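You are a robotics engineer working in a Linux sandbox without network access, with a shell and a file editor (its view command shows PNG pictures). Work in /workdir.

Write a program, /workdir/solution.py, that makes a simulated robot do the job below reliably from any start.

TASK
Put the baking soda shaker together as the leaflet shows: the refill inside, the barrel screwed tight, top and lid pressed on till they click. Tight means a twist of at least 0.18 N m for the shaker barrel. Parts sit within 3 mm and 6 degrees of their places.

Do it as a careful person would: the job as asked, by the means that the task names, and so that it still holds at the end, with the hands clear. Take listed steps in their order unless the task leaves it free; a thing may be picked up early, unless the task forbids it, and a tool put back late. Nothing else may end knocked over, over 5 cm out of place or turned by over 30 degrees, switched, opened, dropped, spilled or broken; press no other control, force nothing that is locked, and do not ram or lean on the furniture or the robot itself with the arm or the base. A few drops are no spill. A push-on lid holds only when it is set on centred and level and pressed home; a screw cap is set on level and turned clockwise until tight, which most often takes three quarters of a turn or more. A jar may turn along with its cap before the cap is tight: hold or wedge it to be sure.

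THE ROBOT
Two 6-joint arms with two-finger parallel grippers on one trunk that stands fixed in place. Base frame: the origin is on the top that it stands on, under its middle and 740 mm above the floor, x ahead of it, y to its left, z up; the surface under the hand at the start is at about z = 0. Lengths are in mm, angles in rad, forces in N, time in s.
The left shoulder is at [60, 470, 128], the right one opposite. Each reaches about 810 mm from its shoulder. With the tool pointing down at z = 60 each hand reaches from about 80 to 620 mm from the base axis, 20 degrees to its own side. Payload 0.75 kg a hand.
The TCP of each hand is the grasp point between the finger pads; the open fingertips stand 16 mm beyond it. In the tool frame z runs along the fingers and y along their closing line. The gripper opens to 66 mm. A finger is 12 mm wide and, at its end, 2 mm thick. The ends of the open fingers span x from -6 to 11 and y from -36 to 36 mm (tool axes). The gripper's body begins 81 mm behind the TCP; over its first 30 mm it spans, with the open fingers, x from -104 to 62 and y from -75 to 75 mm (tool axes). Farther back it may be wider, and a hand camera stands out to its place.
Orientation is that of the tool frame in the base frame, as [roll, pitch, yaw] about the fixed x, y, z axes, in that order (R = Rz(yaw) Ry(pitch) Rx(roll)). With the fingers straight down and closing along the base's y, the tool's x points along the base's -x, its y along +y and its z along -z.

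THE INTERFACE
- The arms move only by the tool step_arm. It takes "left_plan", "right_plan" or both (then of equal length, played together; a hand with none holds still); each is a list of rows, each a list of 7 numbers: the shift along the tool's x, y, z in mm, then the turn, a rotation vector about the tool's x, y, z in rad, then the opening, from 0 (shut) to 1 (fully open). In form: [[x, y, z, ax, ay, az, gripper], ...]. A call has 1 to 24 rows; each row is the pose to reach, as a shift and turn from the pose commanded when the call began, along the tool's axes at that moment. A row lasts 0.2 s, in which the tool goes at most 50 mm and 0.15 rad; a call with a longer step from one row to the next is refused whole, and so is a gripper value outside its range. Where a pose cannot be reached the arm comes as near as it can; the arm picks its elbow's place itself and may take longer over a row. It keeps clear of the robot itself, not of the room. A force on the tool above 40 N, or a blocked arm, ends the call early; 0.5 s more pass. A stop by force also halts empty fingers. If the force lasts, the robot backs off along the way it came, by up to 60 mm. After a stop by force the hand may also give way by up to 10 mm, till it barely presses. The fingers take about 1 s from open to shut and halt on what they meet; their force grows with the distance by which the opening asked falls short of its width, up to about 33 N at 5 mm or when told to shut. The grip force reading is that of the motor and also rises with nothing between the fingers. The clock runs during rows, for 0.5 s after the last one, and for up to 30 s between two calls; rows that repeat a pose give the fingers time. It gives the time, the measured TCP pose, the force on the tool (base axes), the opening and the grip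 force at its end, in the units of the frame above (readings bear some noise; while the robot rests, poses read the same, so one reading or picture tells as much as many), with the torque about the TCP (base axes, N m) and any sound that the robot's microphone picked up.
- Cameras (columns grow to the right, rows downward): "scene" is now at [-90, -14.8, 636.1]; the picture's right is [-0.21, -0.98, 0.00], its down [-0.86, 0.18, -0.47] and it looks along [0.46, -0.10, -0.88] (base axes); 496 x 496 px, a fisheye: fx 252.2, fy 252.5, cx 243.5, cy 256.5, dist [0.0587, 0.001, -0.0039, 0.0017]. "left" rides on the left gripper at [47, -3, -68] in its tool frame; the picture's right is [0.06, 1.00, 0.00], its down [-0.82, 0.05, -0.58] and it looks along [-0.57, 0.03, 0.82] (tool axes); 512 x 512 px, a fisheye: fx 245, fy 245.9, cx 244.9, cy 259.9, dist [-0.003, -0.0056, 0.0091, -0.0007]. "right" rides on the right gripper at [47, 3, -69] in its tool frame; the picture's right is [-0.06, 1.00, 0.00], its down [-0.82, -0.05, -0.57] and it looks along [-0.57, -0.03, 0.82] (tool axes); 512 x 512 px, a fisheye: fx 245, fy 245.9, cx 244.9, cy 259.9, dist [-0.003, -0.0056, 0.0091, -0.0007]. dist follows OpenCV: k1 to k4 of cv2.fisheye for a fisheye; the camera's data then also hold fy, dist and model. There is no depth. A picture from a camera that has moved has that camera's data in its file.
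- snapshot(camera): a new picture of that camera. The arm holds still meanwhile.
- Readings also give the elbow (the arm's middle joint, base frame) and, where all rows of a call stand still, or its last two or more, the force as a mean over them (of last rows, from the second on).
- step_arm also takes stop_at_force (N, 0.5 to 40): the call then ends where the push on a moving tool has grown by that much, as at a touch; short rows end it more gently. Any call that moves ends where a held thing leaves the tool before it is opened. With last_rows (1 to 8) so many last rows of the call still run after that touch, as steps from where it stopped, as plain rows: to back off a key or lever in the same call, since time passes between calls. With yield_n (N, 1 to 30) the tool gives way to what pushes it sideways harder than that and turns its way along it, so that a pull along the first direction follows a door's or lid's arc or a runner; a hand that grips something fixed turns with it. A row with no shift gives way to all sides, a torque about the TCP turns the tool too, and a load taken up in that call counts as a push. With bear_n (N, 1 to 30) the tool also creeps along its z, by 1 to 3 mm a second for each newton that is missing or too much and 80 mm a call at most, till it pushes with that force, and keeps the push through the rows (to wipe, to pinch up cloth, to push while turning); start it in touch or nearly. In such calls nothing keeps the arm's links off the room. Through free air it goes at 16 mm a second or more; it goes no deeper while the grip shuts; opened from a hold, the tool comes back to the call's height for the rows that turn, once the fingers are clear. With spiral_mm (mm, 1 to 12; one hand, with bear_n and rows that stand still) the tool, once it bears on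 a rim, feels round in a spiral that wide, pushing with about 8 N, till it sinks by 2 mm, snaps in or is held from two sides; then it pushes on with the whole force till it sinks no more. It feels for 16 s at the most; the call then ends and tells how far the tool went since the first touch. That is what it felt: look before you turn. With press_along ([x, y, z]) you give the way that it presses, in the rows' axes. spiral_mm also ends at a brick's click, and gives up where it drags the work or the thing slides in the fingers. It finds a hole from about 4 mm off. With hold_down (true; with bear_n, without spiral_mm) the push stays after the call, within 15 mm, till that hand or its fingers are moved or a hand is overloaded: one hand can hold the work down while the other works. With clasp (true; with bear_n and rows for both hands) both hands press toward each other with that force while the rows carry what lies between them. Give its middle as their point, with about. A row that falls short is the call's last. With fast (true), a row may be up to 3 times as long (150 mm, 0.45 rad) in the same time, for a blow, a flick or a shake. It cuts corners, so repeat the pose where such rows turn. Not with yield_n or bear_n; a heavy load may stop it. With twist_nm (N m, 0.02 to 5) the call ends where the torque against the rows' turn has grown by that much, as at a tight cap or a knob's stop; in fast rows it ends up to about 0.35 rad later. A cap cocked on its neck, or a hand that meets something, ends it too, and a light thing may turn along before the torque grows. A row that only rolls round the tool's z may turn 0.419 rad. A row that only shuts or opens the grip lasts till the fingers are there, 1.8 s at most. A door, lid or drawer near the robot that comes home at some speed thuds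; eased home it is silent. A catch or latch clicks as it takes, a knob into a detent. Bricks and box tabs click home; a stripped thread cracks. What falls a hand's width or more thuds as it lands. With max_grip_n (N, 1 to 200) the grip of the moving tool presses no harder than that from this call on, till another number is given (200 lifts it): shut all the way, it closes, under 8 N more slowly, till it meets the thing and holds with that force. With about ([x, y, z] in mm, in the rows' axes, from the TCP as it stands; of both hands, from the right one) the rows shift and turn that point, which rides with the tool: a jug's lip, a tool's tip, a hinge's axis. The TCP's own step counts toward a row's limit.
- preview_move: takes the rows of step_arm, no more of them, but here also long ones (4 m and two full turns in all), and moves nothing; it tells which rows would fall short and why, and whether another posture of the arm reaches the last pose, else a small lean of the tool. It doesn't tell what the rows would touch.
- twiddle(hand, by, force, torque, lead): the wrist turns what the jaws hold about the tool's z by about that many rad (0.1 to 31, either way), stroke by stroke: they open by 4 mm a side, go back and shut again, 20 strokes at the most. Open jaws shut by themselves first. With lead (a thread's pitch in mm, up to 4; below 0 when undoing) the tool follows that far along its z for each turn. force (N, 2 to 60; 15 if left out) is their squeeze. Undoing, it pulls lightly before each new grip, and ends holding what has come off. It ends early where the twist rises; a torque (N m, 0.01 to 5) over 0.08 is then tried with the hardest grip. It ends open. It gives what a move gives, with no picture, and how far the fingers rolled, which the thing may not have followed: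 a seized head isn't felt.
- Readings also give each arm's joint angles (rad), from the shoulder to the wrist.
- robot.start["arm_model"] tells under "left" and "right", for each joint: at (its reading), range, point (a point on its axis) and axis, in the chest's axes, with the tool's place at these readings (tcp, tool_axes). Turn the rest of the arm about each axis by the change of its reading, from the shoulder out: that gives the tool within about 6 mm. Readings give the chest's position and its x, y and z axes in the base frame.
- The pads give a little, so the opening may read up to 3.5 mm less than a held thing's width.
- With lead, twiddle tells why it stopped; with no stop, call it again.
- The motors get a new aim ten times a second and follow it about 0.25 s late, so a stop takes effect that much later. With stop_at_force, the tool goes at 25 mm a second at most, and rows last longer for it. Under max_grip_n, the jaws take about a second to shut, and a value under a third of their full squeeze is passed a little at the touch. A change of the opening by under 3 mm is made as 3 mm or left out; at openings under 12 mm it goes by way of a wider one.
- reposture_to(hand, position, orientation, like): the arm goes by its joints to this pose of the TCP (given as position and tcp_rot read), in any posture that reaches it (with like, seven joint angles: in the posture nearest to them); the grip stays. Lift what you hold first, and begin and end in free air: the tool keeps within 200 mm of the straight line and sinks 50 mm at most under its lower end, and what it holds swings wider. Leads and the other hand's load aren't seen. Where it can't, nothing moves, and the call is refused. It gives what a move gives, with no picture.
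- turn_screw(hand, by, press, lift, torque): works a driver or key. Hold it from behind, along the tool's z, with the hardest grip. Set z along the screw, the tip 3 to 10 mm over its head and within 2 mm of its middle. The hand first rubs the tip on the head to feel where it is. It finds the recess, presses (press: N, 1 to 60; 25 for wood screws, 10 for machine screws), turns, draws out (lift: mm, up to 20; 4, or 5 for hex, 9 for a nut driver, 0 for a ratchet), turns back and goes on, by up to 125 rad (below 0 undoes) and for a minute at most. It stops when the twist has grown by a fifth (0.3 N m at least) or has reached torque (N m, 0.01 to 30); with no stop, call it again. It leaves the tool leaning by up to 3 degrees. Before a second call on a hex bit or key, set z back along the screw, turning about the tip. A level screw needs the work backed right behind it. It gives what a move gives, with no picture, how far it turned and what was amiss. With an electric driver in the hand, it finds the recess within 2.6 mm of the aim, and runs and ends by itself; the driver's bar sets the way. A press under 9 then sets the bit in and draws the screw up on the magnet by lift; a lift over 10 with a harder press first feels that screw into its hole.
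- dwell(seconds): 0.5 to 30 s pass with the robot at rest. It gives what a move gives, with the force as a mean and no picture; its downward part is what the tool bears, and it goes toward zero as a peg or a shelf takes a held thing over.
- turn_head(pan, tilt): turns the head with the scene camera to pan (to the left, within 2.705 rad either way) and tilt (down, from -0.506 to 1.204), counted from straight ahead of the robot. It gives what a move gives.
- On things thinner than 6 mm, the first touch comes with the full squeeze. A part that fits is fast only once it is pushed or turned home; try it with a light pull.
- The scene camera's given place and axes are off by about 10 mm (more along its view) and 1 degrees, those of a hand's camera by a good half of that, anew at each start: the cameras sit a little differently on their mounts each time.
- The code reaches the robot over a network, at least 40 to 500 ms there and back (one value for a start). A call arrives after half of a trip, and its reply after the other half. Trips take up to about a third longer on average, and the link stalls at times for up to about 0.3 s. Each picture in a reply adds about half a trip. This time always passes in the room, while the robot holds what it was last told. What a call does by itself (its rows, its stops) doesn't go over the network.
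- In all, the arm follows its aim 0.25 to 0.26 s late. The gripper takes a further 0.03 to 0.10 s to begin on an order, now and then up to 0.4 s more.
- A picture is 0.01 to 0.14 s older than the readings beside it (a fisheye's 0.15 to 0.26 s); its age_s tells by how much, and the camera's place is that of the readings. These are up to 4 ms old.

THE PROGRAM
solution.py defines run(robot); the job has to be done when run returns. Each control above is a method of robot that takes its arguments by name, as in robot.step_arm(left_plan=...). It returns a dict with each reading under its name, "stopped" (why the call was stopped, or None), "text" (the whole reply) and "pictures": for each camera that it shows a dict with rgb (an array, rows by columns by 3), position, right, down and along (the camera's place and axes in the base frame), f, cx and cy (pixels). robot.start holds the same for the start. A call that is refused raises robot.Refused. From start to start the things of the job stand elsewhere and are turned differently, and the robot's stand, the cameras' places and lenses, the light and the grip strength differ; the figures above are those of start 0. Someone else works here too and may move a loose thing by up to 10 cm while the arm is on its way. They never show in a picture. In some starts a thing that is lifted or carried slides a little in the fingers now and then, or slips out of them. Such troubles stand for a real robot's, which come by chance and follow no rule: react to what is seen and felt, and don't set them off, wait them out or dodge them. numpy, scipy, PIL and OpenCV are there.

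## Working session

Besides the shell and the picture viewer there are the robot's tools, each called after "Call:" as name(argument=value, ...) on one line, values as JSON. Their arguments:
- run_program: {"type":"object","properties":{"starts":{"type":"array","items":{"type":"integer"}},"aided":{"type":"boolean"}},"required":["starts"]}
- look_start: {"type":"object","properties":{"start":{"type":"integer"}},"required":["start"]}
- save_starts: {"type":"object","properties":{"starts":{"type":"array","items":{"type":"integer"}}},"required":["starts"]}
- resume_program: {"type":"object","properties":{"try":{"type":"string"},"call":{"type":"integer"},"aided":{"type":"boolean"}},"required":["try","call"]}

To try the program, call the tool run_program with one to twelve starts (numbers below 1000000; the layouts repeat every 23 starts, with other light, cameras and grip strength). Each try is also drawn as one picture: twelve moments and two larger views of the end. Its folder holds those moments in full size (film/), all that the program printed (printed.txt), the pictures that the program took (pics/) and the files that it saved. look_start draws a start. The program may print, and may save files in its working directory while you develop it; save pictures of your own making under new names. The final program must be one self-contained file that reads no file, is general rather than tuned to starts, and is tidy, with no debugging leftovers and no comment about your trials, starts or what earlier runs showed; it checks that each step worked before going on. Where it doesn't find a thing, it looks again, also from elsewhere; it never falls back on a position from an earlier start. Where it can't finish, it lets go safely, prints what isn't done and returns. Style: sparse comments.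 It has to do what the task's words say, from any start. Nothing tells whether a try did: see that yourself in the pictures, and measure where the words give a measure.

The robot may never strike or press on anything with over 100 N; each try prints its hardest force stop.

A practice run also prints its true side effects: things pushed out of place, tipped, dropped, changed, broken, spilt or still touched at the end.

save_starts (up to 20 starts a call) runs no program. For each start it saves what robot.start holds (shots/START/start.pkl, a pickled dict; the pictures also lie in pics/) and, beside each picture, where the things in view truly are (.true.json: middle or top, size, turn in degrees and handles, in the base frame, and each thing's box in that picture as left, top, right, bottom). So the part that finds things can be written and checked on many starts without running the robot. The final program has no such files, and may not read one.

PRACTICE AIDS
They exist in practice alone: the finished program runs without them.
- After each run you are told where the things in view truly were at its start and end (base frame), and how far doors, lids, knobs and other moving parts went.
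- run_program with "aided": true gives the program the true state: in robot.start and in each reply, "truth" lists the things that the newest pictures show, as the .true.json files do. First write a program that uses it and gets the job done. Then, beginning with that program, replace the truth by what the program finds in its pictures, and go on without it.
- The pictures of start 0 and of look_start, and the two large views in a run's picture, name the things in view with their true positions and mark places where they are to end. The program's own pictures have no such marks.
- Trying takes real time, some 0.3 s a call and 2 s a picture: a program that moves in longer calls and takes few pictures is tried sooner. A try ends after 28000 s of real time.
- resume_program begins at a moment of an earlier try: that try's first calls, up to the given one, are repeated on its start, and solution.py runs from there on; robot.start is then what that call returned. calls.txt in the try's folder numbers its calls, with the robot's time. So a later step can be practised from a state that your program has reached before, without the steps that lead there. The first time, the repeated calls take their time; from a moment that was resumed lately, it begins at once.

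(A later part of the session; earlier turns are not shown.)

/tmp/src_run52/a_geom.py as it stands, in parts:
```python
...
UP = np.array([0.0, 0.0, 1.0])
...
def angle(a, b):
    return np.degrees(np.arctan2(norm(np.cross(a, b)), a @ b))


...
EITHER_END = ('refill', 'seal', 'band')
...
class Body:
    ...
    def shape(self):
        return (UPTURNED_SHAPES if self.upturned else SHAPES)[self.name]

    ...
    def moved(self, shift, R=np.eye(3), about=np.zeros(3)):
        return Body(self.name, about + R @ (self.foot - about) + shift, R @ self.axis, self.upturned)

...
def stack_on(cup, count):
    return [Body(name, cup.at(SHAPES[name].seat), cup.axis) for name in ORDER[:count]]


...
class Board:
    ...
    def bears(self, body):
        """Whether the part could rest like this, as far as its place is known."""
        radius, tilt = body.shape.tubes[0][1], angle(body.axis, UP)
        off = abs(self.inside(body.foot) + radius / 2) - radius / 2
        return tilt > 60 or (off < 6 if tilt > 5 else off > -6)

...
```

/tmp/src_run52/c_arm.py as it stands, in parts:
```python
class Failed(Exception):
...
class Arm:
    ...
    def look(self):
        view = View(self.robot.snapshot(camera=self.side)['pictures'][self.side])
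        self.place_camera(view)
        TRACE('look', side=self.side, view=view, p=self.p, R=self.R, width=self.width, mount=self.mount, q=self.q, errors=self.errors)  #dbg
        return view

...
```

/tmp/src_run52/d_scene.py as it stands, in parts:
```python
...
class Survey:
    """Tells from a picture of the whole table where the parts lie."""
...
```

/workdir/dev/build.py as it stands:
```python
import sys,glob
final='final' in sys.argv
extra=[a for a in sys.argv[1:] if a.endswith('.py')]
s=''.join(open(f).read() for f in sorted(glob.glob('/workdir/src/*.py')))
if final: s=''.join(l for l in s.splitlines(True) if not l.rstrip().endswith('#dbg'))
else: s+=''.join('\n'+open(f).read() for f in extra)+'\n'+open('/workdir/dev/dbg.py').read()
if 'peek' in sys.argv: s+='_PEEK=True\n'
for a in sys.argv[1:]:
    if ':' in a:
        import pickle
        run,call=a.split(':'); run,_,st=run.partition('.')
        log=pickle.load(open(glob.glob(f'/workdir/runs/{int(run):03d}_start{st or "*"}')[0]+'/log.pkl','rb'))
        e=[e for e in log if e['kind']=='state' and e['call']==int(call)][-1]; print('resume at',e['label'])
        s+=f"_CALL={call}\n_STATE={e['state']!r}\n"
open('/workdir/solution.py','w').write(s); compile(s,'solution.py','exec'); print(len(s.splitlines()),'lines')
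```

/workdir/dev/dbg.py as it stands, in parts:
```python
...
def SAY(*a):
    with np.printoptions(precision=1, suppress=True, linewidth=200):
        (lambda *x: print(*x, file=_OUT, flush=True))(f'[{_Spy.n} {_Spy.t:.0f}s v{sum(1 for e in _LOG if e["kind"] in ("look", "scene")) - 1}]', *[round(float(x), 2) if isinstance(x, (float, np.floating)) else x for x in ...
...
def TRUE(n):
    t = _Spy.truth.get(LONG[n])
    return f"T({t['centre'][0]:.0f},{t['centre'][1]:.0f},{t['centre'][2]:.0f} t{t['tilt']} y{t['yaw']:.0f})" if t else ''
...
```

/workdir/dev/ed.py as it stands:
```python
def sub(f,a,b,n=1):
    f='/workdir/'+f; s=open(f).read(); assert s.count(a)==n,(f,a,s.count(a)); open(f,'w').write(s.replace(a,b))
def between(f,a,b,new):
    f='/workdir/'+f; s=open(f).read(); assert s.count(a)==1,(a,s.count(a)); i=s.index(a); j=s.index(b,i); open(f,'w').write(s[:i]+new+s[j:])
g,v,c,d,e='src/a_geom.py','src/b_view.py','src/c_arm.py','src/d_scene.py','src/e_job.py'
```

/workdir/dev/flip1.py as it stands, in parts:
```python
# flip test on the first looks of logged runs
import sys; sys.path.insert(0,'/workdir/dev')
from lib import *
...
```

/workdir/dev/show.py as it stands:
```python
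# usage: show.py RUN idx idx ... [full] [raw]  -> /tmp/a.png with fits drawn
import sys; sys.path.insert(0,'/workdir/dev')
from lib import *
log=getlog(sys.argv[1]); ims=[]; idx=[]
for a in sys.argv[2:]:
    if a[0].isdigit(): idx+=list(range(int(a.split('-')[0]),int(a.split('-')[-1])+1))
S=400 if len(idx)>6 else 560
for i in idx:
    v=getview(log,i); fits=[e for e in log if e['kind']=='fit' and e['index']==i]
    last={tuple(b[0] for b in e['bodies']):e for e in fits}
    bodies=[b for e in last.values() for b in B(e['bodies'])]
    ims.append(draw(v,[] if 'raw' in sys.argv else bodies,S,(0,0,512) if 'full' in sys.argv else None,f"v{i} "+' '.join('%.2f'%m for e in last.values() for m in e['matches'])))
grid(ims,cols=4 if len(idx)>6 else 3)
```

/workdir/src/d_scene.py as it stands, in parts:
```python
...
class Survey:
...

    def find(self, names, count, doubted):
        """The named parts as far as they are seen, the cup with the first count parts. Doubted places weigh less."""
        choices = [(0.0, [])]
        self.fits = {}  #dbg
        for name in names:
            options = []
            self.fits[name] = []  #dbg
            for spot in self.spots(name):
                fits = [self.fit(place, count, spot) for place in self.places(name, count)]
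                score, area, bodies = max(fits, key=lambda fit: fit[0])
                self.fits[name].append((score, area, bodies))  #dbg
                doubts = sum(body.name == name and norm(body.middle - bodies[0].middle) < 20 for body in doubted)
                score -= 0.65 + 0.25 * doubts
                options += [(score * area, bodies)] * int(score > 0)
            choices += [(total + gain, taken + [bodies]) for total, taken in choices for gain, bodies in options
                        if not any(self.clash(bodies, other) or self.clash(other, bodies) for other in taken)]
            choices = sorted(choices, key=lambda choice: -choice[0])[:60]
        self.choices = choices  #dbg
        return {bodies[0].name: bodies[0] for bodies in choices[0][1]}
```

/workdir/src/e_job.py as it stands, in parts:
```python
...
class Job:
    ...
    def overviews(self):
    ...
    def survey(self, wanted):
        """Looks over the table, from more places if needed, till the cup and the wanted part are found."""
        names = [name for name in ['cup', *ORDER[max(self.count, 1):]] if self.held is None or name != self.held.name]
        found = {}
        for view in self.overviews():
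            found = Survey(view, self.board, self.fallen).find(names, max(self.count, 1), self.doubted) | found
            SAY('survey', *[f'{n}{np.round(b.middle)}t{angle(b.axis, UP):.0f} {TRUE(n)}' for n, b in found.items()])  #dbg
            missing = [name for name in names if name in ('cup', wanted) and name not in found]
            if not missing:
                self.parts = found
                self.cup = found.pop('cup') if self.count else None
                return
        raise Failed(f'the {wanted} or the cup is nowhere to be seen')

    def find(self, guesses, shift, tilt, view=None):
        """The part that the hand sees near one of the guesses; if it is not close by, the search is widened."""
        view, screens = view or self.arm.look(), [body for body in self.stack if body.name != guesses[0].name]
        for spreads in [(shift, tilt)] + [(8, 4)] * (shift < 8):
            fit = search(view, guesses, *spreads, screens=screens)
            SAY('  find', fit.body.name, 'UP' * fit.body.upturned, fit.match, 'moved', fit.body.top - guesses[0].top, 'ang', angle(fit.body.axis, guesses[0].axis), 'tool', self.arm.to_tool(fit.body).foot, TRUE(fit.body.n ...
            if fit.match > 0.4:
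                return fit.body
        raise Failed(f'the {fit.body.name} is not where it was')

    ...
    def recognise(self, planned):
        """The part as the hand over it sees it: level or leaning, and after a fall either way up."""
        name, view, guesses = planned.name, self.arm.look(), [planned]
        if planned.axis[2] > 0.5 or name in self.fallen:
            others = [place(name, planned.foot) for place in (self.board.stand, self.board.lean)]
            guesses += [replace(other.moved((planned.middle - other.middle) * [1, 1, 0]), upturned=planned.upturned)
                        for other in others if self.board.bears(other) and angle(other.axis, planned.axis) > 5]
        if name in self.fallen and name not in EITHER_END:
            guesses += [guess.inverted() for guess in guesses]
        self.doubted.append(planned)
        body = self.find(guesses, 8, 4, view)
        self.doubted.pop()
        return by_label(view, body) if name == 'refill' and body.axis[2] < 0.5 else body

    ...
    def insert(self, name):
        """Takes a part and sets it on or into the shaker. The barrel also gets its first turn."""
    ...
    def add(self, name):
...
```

```bash
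cd /workdir && cat > /tmp/e1.py <<'E'
import sys; sys.path.insert(0,'/workdir/dev')
from ed import *
between(e,"        found = {}\n        for view in self.overviews():","    def find(self, guesses",'''        found = {}
        for view in self.overviews():
            survey = Survey(view, self.board, self.fallen)
            seen = survey.find(names, max(self.count, 1), self.doubted, found.get('cup'))
            found = seen | found if 'cup' in seen or 'cup' not in names else {}
            SAY('survey', *[f'{n}{np.round(b.middle)}t{angle(b.axis, UP):.0f} {TRUE(n)}' for n, b in found.items()])  #dbg
            if all(name in found for name in names if name in ('cup', wanted)):
                self.parts = found
                self.cup = found.pop('cup') if self.count else None
                return
        self.doubted = []
        self.fallen.add(wanted)
        raise Failed(f'the {wanted} or the cup is nowhere to be seen')

''')
between(e,"        \"\"\"The part as the hand over it sees it: level","        if name in self.fallen and name not in EITHER_END:\n            guesses +=",'''        """The part as the hand over it sees it: level or leaning, and after a fall lying or standing either way up."""
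        name, view, guesses = planned.name, self.arm.look(), [planned]
        places = [self.board.stand, self.board.lean] if planned.axis[2] > 0.5 or name in self.fallen else []
        if name in self.fallen and planned.shape.height > 25:
            yaws = np.arctan2(planned.axis[1], planned.axis[0]) + np.arange(-3, 5) * np.pi / 8
            places += [partial(self.board.lay, yaw=yaw) for yaw in yaws]
        for other in (place(name, planned.middle) for place in places):
            if self.board.bears(other) and angle(other.axis, planned.axis) > 5:
                other = other.moved((planned.middle - other.middle) * [1, 1, 0])
                guesses.append(replace(other, upturned=planned.upturned))
''')
sub(d,'''    def find(self, names, count, doubted):
        """The named parts as far as they are seen, the cup with the first count parts. Doubted places weigh less."""
        choices = [(0.0, [])]
''','''    def find(self, names, count, doubted, cup=None):
        """The named parts as far as they are seen, the cup with the first count parts. Doubted places weigh less."""
        choices = [(0.0, [stack_on(cup, count)] if cup else [])]
''')
sub(d,'''        for name in names:
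            options = []''','''        for name in names[bool(cup):]:
            options = []''')
E
python3 /tmp/e1.py && grep -n "def survey" -A22 src/e_job.py && cat dev/dryall.sh && cat dev/sum.sh
```

```text
206:    def survey(self, wanted):
207-        """Looks over the table, from more places if needed, till the cup and the wanted part are found."""
208-        names = [name for name in ['cup', *ORDER[max(self.count, 1):]] if self.held is None or name != self.held.name]
209-        found = {}
210-        for view in self.overviews():
211-            survey = Survey(view, self.board, self.fallen)
212-            seen = survey.find(names, max(self.count, 1), self.doubted, found.get('cup'))
213-            found = seen | found if 'cup' in seen or 'cup' not in names else {}
214-            SAY('survey', *[f'{n}{np.round(b.middle)}t{angle(b.axis, UP):.0f} {TRUE(n)}' for n, b in found.items()])  #dbg
215-            if all(name in found for name in names if name in ('cup', wanted)):
216-                self.parts = found
217-                self.cup = found.pop('cup') if self.count else None
218-                return
219-        self.doubted = []
220-        self.fallen.add(wanted)
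221-        raise Failed(f'the {wanted} or the cup is nowhere to be seen')
222-
223-    def find(self, guesses, shift, tilt, view=None):
224-        """The part that the hand sees near one of the guesses; if it is not close by, the search is widened."""
225-        view, screens = view or self.arm.look(), [body for body in self.stack if body.name != guesses[0].name]
226-        for spreads in [(shift, tilt)] + [(8, 4)] * (shift < 8):
227-            fit = search(view, guesses, *spreads, screens=screens)
228-            SAY('  find', fit.body.name, 'UP' * fit.body.upturned, fit.match, 'moved', fit.body.top - guesses[0].top, 'ang', angle(fit.body.axis, guesses[0].axis), 'tool', self.arm.to_tool(fit.body).foot, TRUE(fit.body.name))  #dbg
cd /workdir; (OMP_NUM_THREADS=1 python3 dev/dry.py $(seq 0 11) "$@" > /tmp/d1 2>&1 & OMP_NUM_THREADS=1 python3 dev/dry.py $(seq 12 22) "$@" > /tmp/d2 2>&1; wait; cat /tmp/d1 /tmp/d2 | cut -c1-250)
cd /workdir; for d in runs/$(printf %03d $1)_start*; do echo "== $d  snaps $(grep -c "< step_arm .*heard: snap" $d/say.txt) insp $(grep -c INSPECT $d/say.txt) gates $(grep -c ' gate ' $d/say.txt) picks $(grep -c gripped $d/say.txt) twiststop $(grep -c 'torque grew' $d/say.txt)"; grep "FAILED\|  < \|Traceback" $d/say.txt | grep -v "\['heard: snap'\]\|torque grew" | cut -c1-190; done
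```

```bash
cd /workdir && bash dev/dryall.sh 2>&1 | tail -25; python3 dev/build.py dev/chaos.py
```

```text
0 ok site [210.  -1.] picks 9 rows 1373 tight [] meet [] leans [] [] 12s
1 ok site [250.   1.] picks 10 rows 1370 tight [] meet [] leans [('lid', '17.2')] [] 14s
2 ok site [210.  -0.] picks 9 rows 1281 tight [] meet [] leans [] [] 12s
3 ok site [200.  10.] picks 8 rows 1198 tight [] meet [] leans [] [] 11s
4 ok site [200.  -0.] picks 8 rows 1193 tight [] meet [] leans [] [] 11s
5 ok site [250.  -0.] picks 10 rows 1364 tight [] meet [] leans [('refill', '54.4')] [] 14s
6 ok site [210.  -0.] picks 9 rows 1312 tight [] meet [] leans [] [] 12s
7 ok site [210.   1.] picks 10 rows 1435 tight [] meet [] leans [('band', '17.2')] [] 11s
8 ok site [290.   0.] picks 8 rows 1187 tight [] meet [] leans [] [] 10s
9 ok site [210.   1.] picks 10 rows 1409 tight [(5.2, 'barrel')] meet [] leans [] [] 12s
10 ok site [270.   1.] picks 8 rows 1234 tight [] meet [] leans [] [] 10s
11 ok site [210.  30.] picks 8 rows 1219 tight [] meet [] leans [] [] 9s
12 ok site [290.  -0.] picks 10 rows 1348 tight [] meet [] leans [('refill', '54.4')] [] 12s
13 ok site [240.  -1.] picks 9 rows 1331 tight [] meet [] leans [] [] 14s
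14 ok site [210.  20.] picks 9 rows 1367 tight [] meet [] leans [] [] 12s
15 ok site [230.   0.] picks 9 rows 1292 tight [] meet [] leans [] [] 12s
16 ok site [210.   1.] picks 9 rows 1356 tight [] meet [] leans [] [] 11s
17 ok site [260.  -0.] picks 9 rows 1301 tight [] meet [] leans [('sieve', '17.2')] [] 12s
18 ok site [270.  -0.] picks 9 rows 1243 tight [] meet [] leans [] [] 12s
19 ok site [230.  -1.] picks 9 rows 1299 tight [] meet [] leans [] [] 11s
20 ok site [290.  -0.] picks 10 rows 1368 tight [(9.4, 'refill')] meet [] leans [('refill', '63.0')] [] 11s
21 ok site [210.  -1.] picks 9 rows 1316 tight [] meet [] leans [] [] 10s
22 ok site [210. -10.] picks 9 rows 1368 tight [] meet [] leans [] [] 11s
1883 lines
```

Call:
run_program(starts=[113,69,70,71,72,73,74,75,76,77,78,79], aided=true)

```text
start 113: the program ran to its end; ended at 967 s after 671 calls; force stops 0; side effects: none; picture: runs/053_start113/film.png
truly, at the start (base frame, mm): shaker cup middle [153.0, 47.0, 36.0], turned 31.0 degrees; baking soda refill middle [289.0, 354.0, 50.0], turned -165.0 degrees; shaker seal middle [103.0, 169.0, 4.0], turned 29.0 degrees; grip band middle [212.0, -82.0, 23.0], turned -179.0 degrees; lump sieve middle [309.0, 151.0, 17.0], turned -129.0 degrees; shaker barrel middle [257.0, 263.0, 38.0], turned 25.0 degrees; sprinkler top middle [178.0, -212.0, 25.0], turned -10.0 degrees; shaker lid middle [319.0, -199.0, 15.0], turned 97.0 degrees; shaker board middle [370.0, 30.0, 5.0], turned -90.0 degrees; shaker leaflet middle [677.0, 30.0, 133.0], turned -90.0 degrees
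truly, at the end (base frame, mm): shaker cup middle [209.0, -7.0, 38.0], turned -53.0 degrees; grip band middle [208.0, -6.0, 84.0], turned 78.0 degrees; shaker barrel middle [209.0, -7.0, 86.0], turned -85.0 degrees; sprinkler top middle [209.0, -7.0, 119.0], turned -111.0 degrees; shaker lid middle [209.0, -7.0, 133.0], turned 25.0 degrees
real 1315 cpu 164

start 69: the program ran to its end; ended at 804 s after 590 calls; force stops 0; side effects: none; picture: runs/053_start69/film.png
truly, at the start (base frame, mm): shaker cup middle [171.0, 228.0, 38.0], turned 101.0 degrees; baking soda refill middle [218.0, -161.0, 50.0], turned 105.0 degrees; shaker seal middle [297.0, 363.0, 13.0], turned 167.0 degrees; grip band middle [147.0, -49.0, 20.0], turned 49.0 degrees; lump sieve middle [314.0, 83.0, 17.0], turned 38.0 degrees; shaker barrel middle [130.0, 107.0, 29.0], turned -39.0 degrees; sprinkler top middle [225.0, -271.0, 25.0], turned 156.0 degrees; shaker lid middle [142.0, -140.0, 11.0], turned -18.0 degrees
truly, at the end (base frame, mm): shaker cup middle [228.0, 12.0, 38.0], turned -105.0 degrees; shaker seal middle [229.0, 12.0, 53.0], turned 91.0 degrees; grip band middle [228.0, 13.0, 84.0], turned 24.0 degrees; lump sieve middle [228.0, 12.0, 115.0], turned 134.0 degrees; shaker barrel middle [228.0, 12.0, 86.0], turned -144.0 degrees; sprinkler top middle [228.0, 12.0, 119.0], turned 72.0 degrees; shaker lid middle [228.0, 12.0, 133.0], turned -179.0 degrees
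real 1061 cpu 115

start 70: the program ran to its end; ended at 808 s after 571 calls; force stops 0; side effects: none; picture: runs/053_start70/film.png
truly, at the start (base frame, mm): shaker cup middle [321.0, -17.0, 38.0], turned 39.0 degrees; baking soda refill middle [215.0, -13.0, 50.0], turned 127.0 degrees; shaker seal middle [332.0, 158.0, 13.0], turned -112.0 degrees; grip band middle [267.0, -166.0, 23.0], turned 76.0 degrees; lump sieve middle [322.0, -361.0, 17.0], turned 162.0 degrees; shaker barrel middle [147.0, 170.0, 35.0], turned -142.0 degrees; sprinkler top middle [19.0, -189.0, 16.0], turned -14.0 degrees; shaker lid middle [107.0, -14.0, 6.0], turned -90.0 degrees; shaker board middle [370.0, -70.0, 5.0], turned -90.0 degrees; shaker leaflet middle [677.0, -70.0, 133.0], turned -90.0 degrees
truly, at the end (base frame, mm): shaker cup middle [231.0, 6.0, 38.0], turned 50.0 degrees; baking soda refill middle [230.0, 6.0, 55.0], turned 19.0 degrees; shaker seal middle [231.0, 7.0, 53.0], turned -38.0 degrees; grip band middle [230.0, 6.0, 84.0], turned -14.0 degrees; lump sieve middle [231.0, 6.0, 115.0], turned 112.0 degrees; shaker barrel middle [231.0, 6.0, 86.0], turned -121.0 degrees; sprinkler top middle [231.0, 6.0, 119.0], turned -155.0 degrees; shaker lid middle [231.0, 6.0, 133.0], turned -112.0 degrees
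real 1122 cpu 140

start 71: the program ran to its end; ended at 850 s after 621 calls; force stops 0; side effects: none; picture: runs/053_start71/film.png
truly, at the start (base frame, mm): shaker cup middle [146.0, 59.0, 35.0], turned -55.0 degrees; baking soda refill middle [210.0, 314.0, 50.0], turned -78.0 degrees; shaker seal middle [197.0, 150.0, 13.0], turned 106.0 degrees; grip band middle [268.0, 39.0, 23.0], turned -75.0 degrees; lump sieve middle [160.0, -163.0, 15.0], turned -95.0 degrees; shaker barrel middle [302.0, 147.0, 38.0], turned 10.0 degrees; sprinkler top middle [248.0, -339.0, 25.0], turned 61.0 degrees; shaker lid middle [306.0, -118.0, 15.0], turned 23.0 degrees; shaker board middle [370.0, 30.0, 5.0], turned -90.0 degrees; shaker leaflet middle [678.0, -4.0, 133.0], turned -90.0 degrees
truly, at the end (base frame, mm): shaker cup middle [208.0, 12.0, 38.0], turned -88.0 degrees; shaker seal middle [208.0, 13.0, 53.0], turned -148.0 degrees; grip band middle [207.0, 13.0, 84.0], turned 17.0 degrees; shaker barrel middle [208.0, 12.0, 86.0], turned 74.0 degrees; sprinkler top middle [208.0, 12.0, 119.0], turned -163.0 degrees; shaker lid middle [208.0, 12.0, 133.0], turned -9.0 degrees
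real 1263 cpu 170

start 72: the program ran to its end; ended at 707 s after 456 calls; force stops 0; side effects: none; picture: runs/053_start72/film.png
truly, at the start (base frame, mm): shaker cup middle [167.0, 25.0, 38.0], turned 63.0 degrees; baking soda refill middle [201.0, 297.0, 50.0], turned -173.0 degrees; shaker seal middle [289.0, 154.0, 13.0], turned -13.0 degrees; grip band middle [312.0, -413.0, 22.0], turned -92.0 degrees; lump sieve middle [299.0, -84.0, 17.0], turned -2.0 degrees; shaker barrel middle [192.0, 148.0, 38.0], turned -34.0 degrees; sprinkler top middle [203.0, -320.0, 25.0], turned -117.0 degrees; shaker lid middle [269.0, -229.0, 15.0], turned -14.0 degrees; shaker board middle [354.0, -6.0, 5.0], turned -89.0 degrees; shaker leaflet middle [680.0, -82.0, 133.0], turned -90.0 degrees
truly, at the end (base frame, mm): shaker cup middle [202.0, -2.0, 38.0], turned 33.0 degrees; baking soda refill middle [201.0, -2.0, 55.0], turned -124.0 degrees; shaker seal middle [202.0, -2.0, 53.0], turned 30.0 degrees; grip band middle [201.0, -2.0, 84.0], turned -34.0 degrees; lump sieve middle [201.0, -2.0, 115.0], turned -93.0 degrees; shaker barrel middle [202.0, -2.0, 86.0], turned 20.0 degrees; sprinkler top middle [202.0, -2.0, 119.0], turned 163.0 degrees; shaker lid middle [202.0, -2.0, 133.0], turned -108.0 degrees
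real 931 cpu 103

start 73: the program ran to its end; ended at 961 s after 619 calls; force stops 0; side effects: none; picture: runs/053_start73/film.png
truly, at the start (base frame, mm): shaker cup middle [303.0, 27.0, 38.0], turned 103.0 degrees; baking soda refill middle [169.0, 335.0, 50.0], turned -80.0 degrees; shaker seal middle [310.0, 398.0, 13.0], turned -132.0 degrees; grip band middle [286.0, -215.0, 23.0], turned -22.0 degrees; lump sieve middle [185.0, -293.0, 17.0], turned -16.0 degrees; shaker barrel middle [66.0, 146.0, 29.0], turned 170.0 degrees; sprinkler top middle [309.0, -126.0, 25.0], turned -76.0 degrees; shaker lid middle [158.0, -206.0, 15.0], turned 34.0 degrees; shaker board middle [362.0, 37.0, 5.0], turned -91.0 degrees; shaker leaflet middle [680.0, 29.0, 133.0], turned -91.0 degrees
truly, at the end (base frame, mm): shaker cup middle [208.0, 9.0, 38.0], turned 60.0 degrees; shaker seal middle [209.0, 10.0, 53.0], turned -110.0 degrees; grip band middle [208.0, 9.0, 84.0], turned -85.0 degrees; shaker barrel middle [208.0, 9.0, 86.0], turned -167.0 degrees; sprinkler top middle [208.0, 9.0, 119.0], turned -109.0 degrees; shaker lid middle [208.0, 9.0, 133.0], turned 3.0 degrees
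real 1330 cpu 173

start 74: the program ran to its end; ended at 913 s after 636 calls; force stops 0; side effects: none; picture: runs/053_start74/film.png
truly, at the start (base frame, mm): shaker cup middle [305.0, 149.0, 38.0], turned -113.0 degrees; baking soda refill middle [102.0, 130.0, 21.0], turned -93.0 degrees; shaker seal middle [248.0, 264.0, 13.0], turned 31.0 degrees; grip band middle [207.0, 44.0, 23.0], turned -158.0 degrees; lump sieve middle [145.0, -95.0, 12.0], turned -132.0 degrees; shaker barrel middle [331.0, 491.0, 38.0], turned 69.0 degrees; sprinkler top middle [303.0, -279.0, 23.0], turned -60.0 degrees; shaker lid middle [193.0, -180.0, 15.0], turned -147.0 degrees; shaker board middle [370.0, 130.0, 5.0], turned -90.0 degrees; shaker leaflet middle [683.0, 159.0, 133.0], turned -90.0 degrees
truly, at the end (base frame, mm): shaker cup middle [237.0, 2.0, 38.0], turned -136.0 degrees; grip band middle [238.0, 2.0, 84.0], turned -45.0 degrees; shaker barrel middle [237.0, 2.0, 86.0], turned 80.0 degrees; sprinkler top middle [237.0, 2.0, 119.0], turned -180.0 degrees; shaker lid middle [237.0, 2.0, 133.0], turned 117.0 degrees; shaker board middle [370.0, 130.0, 5.0], turned -90.0 degrees
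real 1270 cpu 142

start 75: the program ran to its end; ended at 875 s after 659 calls; force stops 0; side effects: none; picture: runs/053_start75/film.png
truly, at the start (base frame, mm): shaker cup middle [317.0, 341.0, 38.0], turned 94.0 degrees; baking soda refill middle [270.0, 241.0, 50.0], turned -147.0 degrees; shaker seal middle [191.0, 348.0, 13.0], turned -105.0 degrees; grip band middle [217.0, 12.0, 23.0], turned 4.0 degrees; lump sieve middle [293.0, -354.0, 17.0], turned 160.0 degrees; shaker barrel middle [152.0, 254.0, 36.0], turned -176.0 degrees; sprinkler top middle [206.0, -259.0, 25.0], turned -158.0 degrees; shaker lid middle [189.0, -160.0, 15.0], turned -153.0 degrees; shaker board middle [367.0, 42.0, 5.0], turned -90.0 degrees; shaker leaflet middle [677.0, 30.0, 133.0], turned -90.0 degrees
truly, at the end (base frame, mm): shaker cup middle [215.0, 17.0, 38.0], turned -28.0 degrees; shaker seal middle [216.0, 18.0, 53.0], turned -110.0 degrees; grip band middle [215.0, 18.0, 84.0], turned 109.0 degrees; shaker barrel middle [215.0, 17.0, 86.0], turned -46.0 degrees; sprinkler top middle [215.0, 17.0, 119.0], turned 119.0 degrees; shaker lid middle [215.0, 17.0, 133.0], turned 115.0 degrees
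real 1279 cpu 155

start 76: the program ran to its end; ended at 859 s after 570 calls; force stops 0; side effects: none; picture: runs/053_start76/film.png
truly, at the start (base frame, mm): shaker cup middle [148.0, -104.0, 35.0], turned -15.0 degrees; baking soda refill middle [290.0, -80.0, 50.0], turned -126.0 degrees; shaker seal middle [231.0, 382.0, 13.0], turned 82.0 degrees; grip band middle [47.0, -100.0, 14.0], turned -116.0 degrees; lump sieve middle [155.0, 20.0, 14.0], turned 121.0 degrees; shaker barrel middle [272.0, 289.0, 38.0], turned 148.0 degrees; sprinkler top middle [284.0, -241.0, 25.0], turned 74.0 degrees; shaker lid middle [258.0, -351.0, 15.0], turned -95.0 degrees; shaker board middle [370.0, 30.0, 5.0], turned -90.0 degrees; shaker leaflet middle [677.0, 30.0, 133.0], turned -90.0 degrees
truly, at the end (base frame, mm): shaker cup middle [205.0, 15.0, 38.0], turned 48.0 degrees; shaker seal middle [205.0, 16.0, 53.0], turned 127.0 degrees; grip band middle [204.0, 15.0, 84.0], turned -107.0 degrees; shaker barrel middle [205.0, 15.0, 86.0], turned -158.0 degrees; sprinkler top middle [205.0, 15.0, 119.0], turned 79.0 degrees; shaker lid middle [205.0, 15.0, 133.0], turned -125.0 degrees
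real 1144 cpu 134

start 77: the program ran to its end; ended at 1007 s after 659 calls; force stops 0; side effects: none; picture: runs/053_start77/film.png
truly, at the start (base frame, mm): shaker cup middle [286.0, -11.0, 38.0], turned 106.0 degrees; baking soda refill middle [236.0, 195.0, 50.0], turned 55.0 degrees; shaker seal middle [238.0, 300.0, 13.0], turned -13.0 degrees; grip band middle [204.0, -402.0, 23.0], turned -145.0 degrees; lump sieve middle [119.0, -165.0, 8.0], turned 8.0 degrees; shaker barrel middle [139.0, 81.0, 34.0], turned 22.0 degrees; sprinkler top middle [319.0, -413.0, 25.0], turned -34.0 degrees; shaker lid middle [161.0, -51.0, 14.0], turned -123.0 degrees; shaker board middle [370.0, -70.0, 5.0], turned -90.0 degrees; shaker leaflet middle [677.0, -70.0, 133.0], turned -90.0 degrees
truly, at the end (base frame, mm): shaker cup middle [288.0, 6.0, 38.0], turned 95.0 degrees; shaker seal middle [289.0, 6.0, 53.0], turned 62.0 degrees; grip band middle [289.0, 5.0, 84.0], turned 150.0 degrees; shaker barrel middle [288.0, 6.0, 86.0], turned 97.0 degrees; sprinkler top middle [288.0, 6.0, 119.0], turned -60.0 degrees; shaker lid middle [288.0, 6.0, 133.0], turned 153.0 degrees
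real 1407 cpu 210

start 78: the program ran to its end; ended at 952 s after 676 calls; force stops 0; side effects: none; picture: runs/053_start78/film.png
truly, at the start (base frame, mm): shaker cup middle [171.0, -265.0, 38.0], turned 156.0 degrees; baking soda refill middle [268.0, 97.0, 50.0], turned -27.0 degrees; shaker seal middle [224.0, 321.0, 13.0], turned -122.0 degrees; grip band middle [264.0, 9.0, 23.0], turned 30.0 degrees; lump sieve middle [49.0, -122.0, 8.0], turned -96.0 degrees; shaker barrel middle [106.0, -32.0, 29.0], turned 48.0 degrees; sprinkler top middle [314.0, -101.0, 25.0], turned 127.0 degrees; shaker lid middle [160.0, 58.0, 14.0], turned -11.0 degrees
truly, at the end (base frame, mm): shaker cup middle [213.0, -6.0, 38.0], turned -151.0 degrees; shaker seal middle [214.0, -6.0, 53.0], turned -54.0 degrees; grip band middle [213.0, -6.0, 84.0], turned -100.0 degrees; shaker barrel middle [213.0, -6.0, 86.0], turned -73.0 degrees; sprinkler top middle [213.0, -6.0, 119.0], turned 24.0 degrees; shaker lid middle [213.0, -6.0, 133.0], turned -2.0 degrees
real 1272 cpu 174

start 79: the program ran to its end; ended at 924 s after 539 calls; force stops 0; side effects: none; picture: runs/053_start79/film.png
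truly, at the start (base frame, mm): shaker cup middle [276.0, -10.0, 38.0], turned -45.0 degrees; baking soda refill middle [168.0, -16.0, 50.0], turned 135.0 degrees; shaker seal middle [312.0, 119.0, 13.0], turned -85.0 degrees; grip band middle [175.0, -325.0, 23.0], turned 161.0 degrees; lump sieve middle [248.0, -146.0, 17.0], turned -109.0 degrees; shaker barrel middle [213.0, 206.0, 38.0], turned -101.0 degrees; sprinkler top middle [155.0, -100.0, 23.0], turned 116.0 degrees; shaker lid middle [317.0, -387.0, 15.0], turned -105.0 degrees; shaker board middle [368.0, -62.0, 5.0], turned -90.0 degrees; shaker leaflet middle [683.0, -85.0, 133.0], turned -91.0 degrees
truly, at the end (base frame, mm): shaker cup middle [265.0, -6.0, 38.0], turned -54.0 degrees; baking soda refill middle [265.0, -6.0, 55.0], turned -94.0 degrees; shaker seal middle [265.0, -5.0, 53.0], turned -17.0 degrees; grip band middle [264.0, -7.0, 84.0], turned 69.0 degrees; lump sieve middle [265.0, -6.0, 115.0], turned -117.0 degrees; shaker barrel middle [265.0, -6.0, 86.0], turned -20.0 degrees; sprinkler top middle [265.0, -6.0, 119.0], turned 83.0 degrees; shaker lid middle [265.0, -6.0, 133.0], turned -163.0 degrees
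real 1165 cpu 117
```

```bash
cd /workdir && cp -r src /tmp/src_run53 && for d in runs/053_start*; do echo "== $d"; grep "FAILED\|CHAOS\|Traceback\|meeting\|CLINGS" $d/say.txt | cut -c1-150; cat $d/printed.txt | grep -i stopped; done
```

```text
== runs/053_start113
[119 174s v36] CHAOS drop refill 40.73 [303.4 420.9 131.8]
[122 180s v36] FAILED refill Dropped('chaos')
[237 332s v64] CHAOS drop barrel 56.66 [304.2 259.8 101.6]
[240 337s v64] FAILED barrel Dropped('chaos')
[271 392s v73] meeting 99.37 55
[433 636s v110] CHAOS drop sieve 39.84 [307.8 160.2  94.1]
[436 641s v110] FAILED sieve Dropped('chaos')
[494 713s v126] CHAOS drop top 49.97 [ 238.4 -196.6   92.2]
[498 721s v126] FAILED top Dropped('chaos')
[562 813s v142] CHAOS flip lid
[562 813s v142] meeting 88.07 121
[594 863s v150] FAILED lid Failed('chaos')
[618 889s v157] meeting 88.07 121
== runs/053_start69
[126 163s v38] CHAOS drop refill 33.21 [ 373.8 -212.7  132.1]
[129 168s v38] FAILED refill Dropped('chaos')
[150 197s v44] meeting 98.15 66
[399 556s v103] CHAOS drop sieve 55.87 [328.2 117.4  85.7]
[403 564s v103] FAILED sieve Dropped('chaos')
[435 598s v112] FAILED sieve Dropped('it slipped out of the fingers')
[527 720s v136] CHAOS drop lid 35.86 [ 227.1 -152.6   95.3]
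[531 729s v136] FAILED lid Dropped('chaos')
== runs/053_start70
[151 202s v45] FAILED seal Failed('the seal is not where it was')
[226 295s v65] CHAOS drop barrel 54.62 [171.  172.4  94.7]
[229 301s v65] FAILED barrel Dropped('chaos')
[391 540s v106] CHAOS flip top
[391 540s v106] meeting 88.5 121
[425 592s v115] FAILED top Failed('chaos')
[448 634s v122] meeting 88.56 132
== runs/053_start71
[43 49s v11] CHAOS drop cup 46.84 [326.4 307.9 128.9]
[48 59s v11] FAILED cup Dropped('chaos')
[81 111s v19] FAILED cup Failed('the left hand was stopped')
[175 246s v52] CHAOS drop refill 45.98 [284.8 291.  127.3]
[178 251s v52] FAILED refill Dropped('chaos')
[423 575s v116] CHAOS drop top 49.54 [ 256.  -286.5   91.6]
[426 580s v116] FAILED top Dropped('chaos')
[447 610s v122] meeting 88.06 121
[472 650s v129] FAILED top Failed('the top is not where it was')
[498 688s v136] meeting 87.96 121
[569 782s v156] CHAOS drop lid 46.81 [ 318.9 -111.9   99.2]
[572 788s v156] FAILED lid Dropped('chaos')
== runs/053_start72
[91 140s v30] CHAOS drop refill 50.6 [289.  294.5 113. ]
[94 146s v30] FAILED refill Dropped('chaos')
[198 294s v61] CHAOS drop barrel 29.09 [184.9 179.6 124.9]
[201 299s v61] FAILED barrel Dropped('chaos')
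[404 627s v112] CHAOS drop lid 36.48 [ 250.4 -227.4  103.1]
[407 632s v112] FAILED lid Dropped('chaos')
== runs/053_start73
[23 28s v6] CHAOS drop cup 36.08 [284.4 107.9 130. ]
[26 33s v6] FAILED cup Dropped('chaos')
[36 48s v8] FAILED cup Failed('the cup is not where it was')
[209 310s v64] CHAOS drop barrel 49.46 [182.8 198.9 109. ]
[212 316s v64] FAILED barrel Dropped('chaos')
[315 492s v87] CHAOS drop band 50.84 [ 293.2 -216.4  110.7]
[318 498s v87] FAILED band Dropped('chaos')
[403 616s v113] CHAOS drop top 55.02 [ 316.4 -141.7   91.9]
[406 622s v113] FAILED top Dropped('chaos')
[432 674s v120] meeting 87.81 132
[505 786s v139] CHAOS flip lid
[505 786s v139] meeting 87.85 132
[539 842s v147] FAILED lid Failed('chaos')
[565 873s v154] meeting 87.88 132
== runs/053_start74
[44 52s v11] CHAOS drop cup 41.57 [338.  167.2 110.5]
[47 57s v11] FAILED cup Dropped('chaos')
[374 533s v101] CHAOS flip sieve
[374 533s v101] meeting 88.79 121
[410 596s v110] FAILED sieve Failed('chaos')
[437 625s v118] meeting 88.71 121
[529 758s v143] CHAOS flip lid
[529 758s v143] meeting 88.91 121
[561 809s v151] FAILED lid Failed('chaos')
[584 834s v158] meeting 88.64 121
== runs/053_start75
[114 141s v36] CHAOS drop refill 57.02 [337.3 246.  122.8]
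[117 146s v36] FAILED refill Dropped('chaos')
[140 181s v43] meeting 100.66 55
[369 488s v103] CHAOS drop sieve 37.21 [ 328.4 -292.5   85.2]
[372 495s v103] FAILED sieve Dropped('chaos')
[423 552s v118] CHAOS flip top
[423 552s v118] meeting 87.97 121
[453 597s v126] FAILED top Failed('chaos')
[472 627s v132] meeting 87.97 121
[541 716s v151] CHAOS flip lid
[541 716s v151] meeting 88.2 121
[571 762s v159] FAILED lid Failed('chaos')
[581 774s v161] FAILED lid Failed('the lid is not where it was')
[607 800s v169] meeting 87.92 121
== runs/053_start76
[118 175s v35] CHAOS drop refill 31.58 [ 287.9 -114.1  139.9]
[121 181s v35] FAILED refill Dropped('chaos')
[421 625s v111] CHAOS drop top 48.45 [ 292.2 -247.2   91.3]
[424 631s v111] FAILED top Dropped('chaos')
[448 678s v118] meeting 93.05 121
[519 784s v135] CHAOS drop lid 48.05 [ 271.2 -312.8   93.4]
[522 789s v135] FAILED lid Dropped('chaos')
== runs/053_start77
[175 235s v55] CHAOS flip barrel
[175 235s v55] meeting 90.35 121
[205 286s v63] FAILED barrel Failed('chaos')
[229 332s v70] meeting 89.0 121
[397 584s v112] CHAOS drop top 47.95 [ 334.  -423.4   84.3]
[400 590s v112] FAILED top Dropped('chaos')
[426 644s v119] meeting 87.85 121
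[453 689s v126] FAILED top Failed('the top is not where it was')
[480 737s v133] meeting 87.78 121
[503 776s v139] FAILED top Failed('the top is not where it was')
[529 820s v146] meeting 87.9 121
[606 925s v165] CHAOS drop lid 47.82 [ 220.  -150.4  102.8]
[610 935s v165] FAILED lid Dropped('chaos')
== runs/053_start78
[48 50s v12] CHAOS drop lid 31.42 [226.3 204.9  81.7]
[51 58s v12] FAILED cup Dropped('chaos')
[75 87s v18] CHAOS drop cup 35.91 [ 264.6 -284.   125.8]
[78 94s v18] FAILED cup Dropped('chaos')
[151 205s v37] FAILED cup Failed('the right camera does not make out the cup')
[243 337s v68] CHAOS drop refill 45.31 [356.6 148.  121.4]
[246 342s v68] FAILED refill Dropped('chaos')
[273 383s v76] meeting 100.0 66
[386 531s v108] CHAOS drop barrel 29.77 [ 210.9 -293.3  114.3]
[390 539s v108] FAILED barrel Dropped('chaos')
[573 809s v151] CHAOS drop top 31.9 [336.6 -96.4  81. ]
[576 814s v151] FAILED top Dropped('chaos')
== runs/053_start79
[32 42s v8] CHAOS flip cup
[32 42s v8] meeting 90.55 121
[67 103s v17] FAILED cup Failed('chaos')
[89 144s v24] meeting 90.45 121
[361 627s v93] CHAOS drop band 37.78 [ 227.5 -298.3  120. ]
[364 634s v93] FAILED band Dropped('chaos')
[414 716s v108] CHAOS drop sieve 34.98 [ 260.7 -182.3   94.8]
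[417 723s v108] FAILED sieve Dropped('chaos')
```

```bash
cd /workdir && grep -n "v12[2-9]\]" runs/053_start71/say.txt | cut -c1-200; grep -n "v1[3-9]\]" runs/053_start71/say.txt | cut -c1-220;  grep -n "v12[0-6]\]\|v13[4-9]\]" runs/053_start77/say.txt | cut -c1-200; grep "v2[7-9]\]\|v3[0-7]\]" -A5 runs/053_start78/say.txt | cut -c1-200 | head -50; python3 dev/show.py 53.71 124-129
```

```text
302:[447 610s v122]   held top 0.66 foot [ 2.2 -0.  31. ] axis [0.5 0.2] w 58.3
303:[447 610s v122] meeting 88.06 121
304:[447 610s v122] travel right [382.1 -31.  221.2] room 30.54 z 70.83 19
305:[450 617s v123]   held top 0.59 foot [ 2.3 -0.1 30.8] axis [0.3 0.1] w 58.3
306:[450 617s v123] travel left [380.4  61.1 216.7] room 80.17 z 226.97 19
307:[453 623s v124]   find top  0.71 moved [ 0.1 -3.  -0.5] ang 3.31 tool [ 7.  -6.1 93.1] T(377,-17,216 t91 y178)
308:[453 623s v124] travel left [381.2  37.9 213.9] room 71.23 z 211.5 2
309:[456 628s v125]   find top  0.74 moved [-0.2  0.2  0.9] ang 0.99 tool [ 4.3 -4.3 70.6] T(378,-17,217 t91 y178)
310:[458 631s v126]   find top  0.66 moved [ 0.2 -0.   0.5] ang 0.57 tool [-1.9 -7.6 53.4] T(378,-17,218 t91 y178)
311:[461 633s v127]   find top  0.68 moved [-0.1  0.   0.2] ang 0.44 tool [ 2.5  0.1 53. ] T(378,-17,218 t91 y178)
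312:[464 636s v128]   find top  0.34 moved [-0.4 -1.1 -1.1] ang 0.4 tool [ 7.8  1.4 29.3] T(383,-20,219 t78 y177)
313:[464 636s v128]   find top  0.41 moved [ 6.7 -6.2  3. ] ang 4.18 tool [ 5.7 -6.9 34.3] T(383,-20,219 t78 y177)
314:[467 640s v129]   find top  0.31 moved [-2.3  0.7  1.6] ang 1.09 tool [ 8.6 -3.2 23.3] T(379,-18,219 t78 y177)
315:[467 640s v129]   find top  0.33 moved [-3.7  4.7  0.8] ang 5.95 tool [ 8.8  1.2 19.2] T(379,-18,219 t78 y177)
316:[469 644s v129] travel left [300. 470. 230.] room 71.18 z 209.57 19
317:[472 650s v129] FAILED top Failed('the top is not where it was')
318:[472 650s v129] travel right [ 300. -470.  230.] room 94.0 z 219.92 19
33:[59 74s v13]   find cup  0.69 moved [-4.4  4.4  0.2] ang 0.88 tool [ 54.8  -3.  107.8] T(376,248,39 t90 y-133)
34:[61 85s v14]   find cup  0.72 moved [ 0.3 -0.5  0.1] ang 0.13 tool [48.5 -0.4 75. ] T(376,248,39 t90 y-133)
35:[63 86s v15]   find cup  0.71 moved [-0.2 -0.2  0.1] ang 0.06 tool [47.7  0.8 74.5] T(376,248,39 t90 y-133)
36:[66 90s v16]   find cup  0.56 moved [ 1.6 -0.3  0.6] ang 0.53 tool [48.6  1.2 30.7] T(376,248,39 t90 y-133)
37:[69 92s v17]   find cup  0.62 moved [-0.1  0.5 -0.4] ang 0.31 tool [48.8 -0.3 34.6] T(376,248,39 t90 y-133)
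38:[69 92s v17]   miss [ 0.8 -0.   0.5]
39:[71 94s v17] gripped cup 49.9 19.2
40:[73 97s v18]   held cup 0.62 foot [48.5 -0.1 33.1] axis [-50.9   0.2] w 49.9
41:[73 97s v18] travel left [203.7  -3.2  92.3] room 25.74 z 150.0 22
42:[77 105s v19]   held cup 0.58 foot [48.4 -0.2 33.3] axis [-50.7   0.3] w 49.9
43:[79 108s v19]   down [209.5  -0.    6.9] [-0.4  4.1  3.4]
44:[81 111s v19]   < step_arm ["left hand out of reach, approached as far as the arm can: row 3 (row 3: the arm would meet the robot's body; short by 11.0 mm and 0.0 rad)"]
45:[81 111s v19] FAILED cup Failed('the left hand was stopped')
46:[83 113s v19] travel left [300. 470. 230.] room 13.28 z 230.0 17
295:[430 653s v120]   held top 0.78 foot [ 2.   0.2 30.9] axis [-0.1 -0.6] w 58.8
296:[430 653s v120] travel left [382.   60.4 218.9] room 92.66 z 229.32 19
297:[433 659s v121]   find top  0.72 moved [ 1.7 -3.6 -1.6] ang 3.67 tool [-0.9  0.4 94.8] T(377,-17,215 t90 y178)
298:[433 659s v121] travel left [384.7  36.8 214.9] room 72.23 z 217.1 2
299:[436 664s v122]   find top  0.7 moved [-1.7 -0.1  1.1] ang 0.47 tool [ 1.3 -2.1 72.9] T(376,-17,215 t90 y178)
300:[438 668s v123]   find top  0.67 moved [ 1.1 -0.2 -0.9] ang 2.13 tool [-0.4  4.2 55.4] T(376,-17,215 t90 y178)
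301:[442 671s v124]   find top  0.68 moved [-1.4 -0.1  0.3] ang 0.12 tool [ 2.5 -3.3 53.5] T(376,-17,215 t90 y178)
302:[445 674s v125]   find top  0.36 moved [-1.2 -0.9 -0.6] ang 2.15 tool [ 3.8 -0.1 26.7] T(376,-18,216 t74 y-145)
303:[445 674s v125]   find top  0.41 moved [ 4.6 -8.9  4.8] ang 6.98 tool [-6.4  1.6 34.6] T(376,-18,216 t74 y-145)
304:[448 678s v126]   find top  0.39 moved [0.4 1.9 0.6] ang 2.93 tool [-1.5  2.7 22.5] T(376,-18,216 t72 y-143)
305:[448 678s v126]   find top  0.4 moved [-6.8  8.  -1.5] ang 7.49 tool [ 6.4  4.4 15.7] T(376,-18,216 t72 y-143)
306:[450 683s v126] travel left [300. 470. 230.] room 85.36 z 219.21 19
307:[453 689s v126] FAILED top Failed('the top is not where it was')
308:[454 691s v126] travel right [ 300. -470.  230.] room 94.0 z 253.04 19
325:[483 743s v134]   held top 0.75 foot [ 1.9  0.  30.4] axis [-0.1  0. ] w 58.5
326:[483 743s v134] travel left [382.8  61.4 218.4] room 92.62 z 228.68 19
327:[486 749s v135]   find top  0.72 moved [ 2.2 -3.8 -0.1] ang 3.39 tool [ 2.9 -0.3 96.4] T(378,-16,215 t90 y179)
328:[486 749s v135] travel left [386.1  37.4 216.1] room 74.47 z 218.66 2
329:[489 754s v136]   find top  0.71 moved [-0.9  0.1  0.2] ang 1.17 tool [ 3.1 -0.6 72.6] T(378,-16,215 t90 y179)
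330:[491 758s v137]   find top  0.63 moved [ 0.2  0.2 -0.7] ang 0.92 tool [-1.5 -5.3 55.4] T(378,-16,215 t90 y179)
331:[495 762s v138]   find top  0.67 moved [-0.8  0.3  0.6] ang 0.7 tool [ 2.9 -0.5 53.8] T(377,-16,216 t90 y179)
332:[498 765s v139]   find top  0.36 moved [-1.1  0.7 -1.2] ang 0.77 tool [ 4.  -0.5 25.3] T(377,-17,217 t77 y-154)
333:[498 765s v139]   find top  0.38 moved [ 7.2 -5.9  2.2] ang 0.82 tool [-4.6  1.1 31.9] T(377,-17,217 t77 y-154)
334:[500 769s v139] travel left [300. 470. 230.] room 91.42 z 215.27 20
335:[503 776s v139] FAILED top Failed('the top is not where it was')
336:[504 778s v139] travel right [ 300. -470.  230.] room 94.0 z 252.96 19
[110 148s v27]   held cup 0.54 foot [ 3.7 -0.1 63.6] axis [0.4 0.2] w 49.8
[112 150s v27]   down [209.7   0.6   6.4] [2.4 5.8 0.3]
[114 153s v27] travel right [ 300. -470.  230.] room 27.54 z 110.0 13
[120 160s v28] survey cup[210.  -1.  38.]t0 T(209,-2,38 t0 y-139) refill[271.  97.  50.]t0 T(268,97,50 t0 y-27) seal[225. 322.  13.]t0 T(224,321,13 t0 y-122) barrel[107. -32.  29.]t0 T(106,-32,29 t0 y
[120 160s v28] travel right [224.2  -6.4 117.8] room 35.47 z 233.2 27
[124 172s v29]   sight 0.19 moved [-23.4  -9.1  -2. ] ang 8.81
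[124 172s v29] travel right [261.3 -21.2  94.8] room 28.53 z 118.7 3
[127 175s v30]   sight 0.2 moved [  2.9 -17.5   1.7] ang 7.71
[127 175s v30] travel right [210.3  -0.8  90.8] room 27.2 z 110.0 16
[131 182s v31]   sight 0.13 moved [-8.2  8.7 -6.6] ang 6.05
[131 182s v31] travel right [187.4 -72.2  87.8] room 27.46 z 110.0 3
[135 186s v32]   sight 0.13 moved [ -7.5 -10.5   9. ] ang 3.99
[135 186s v32] travel right [158.4 -31.5 107.8] room 22.29 z 84.5 3
[138 189s v33]   sight 0.13 moved [-10.3  -0.2   9.7] ang 5.5
[138 189s v33] travel right [234.6 -55.9 107.8] room 26.85 z 109.2 3
[141 192s v34]   sight 0.06 moved [-1.6 -1.9  0.8] ang 2.36
[141 192s v34] travel right [198.1 -38.9 152.8] room 25.62 z 106.0 3
[144 195s v35]   sight 0.13 moved [-10.8  -2.   10.1] ang 5.08
[144 195s v35] travel right [210.3  -0.8  97.8] room 27.6 z 150.5 15
[147 201s v36]   sight 0.12 moved [-15.1  -4.3   8.8] ang 0.75
[147 201s v36] travel right [161.7  11.   97.8] room 27.48 z 110.0 3
[151 205s v37]   sight 0.11 moved [-16.1   2.5   5.5] ang 5.36
[151 205s v37] FAILED cup Failed('the right camera does not make out the cup')
[153 207s v37] travel right [ 300. -470.  230.] room 24.78 z 99.1 16
[158 214s v38] survey cup[239. -81.  38.]t0 T(237,-82,38 t0 y-153) refill[271.  97.  50.]t0 T(268,97,50 t0 y-27) seal[225. 322.  13.]t0 T(224,321,13 t0 y-122) barrel[107. -34.  29.]t0 T(106,-32,29 t0 
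[158 214s v38] site (np.float64(94.17117106835208), array([210.,   0.,   9.]))
[158 214s v38] grip plan cup right room 22.08 lean 0.0 q [ 1.1  0.3  1.6  0.   1.2 -0. ] 
[158 214s v38] travel right [239.7 -79.3 117.8] room 35.3 z 229.8 12
[161 221s v39]   find cup  0.61 moved [-1.1  1.6 -2.5] ang 1.89 tool [  1.1  -0.1 111. ] T(237,-82,38 t0 y-153)
```

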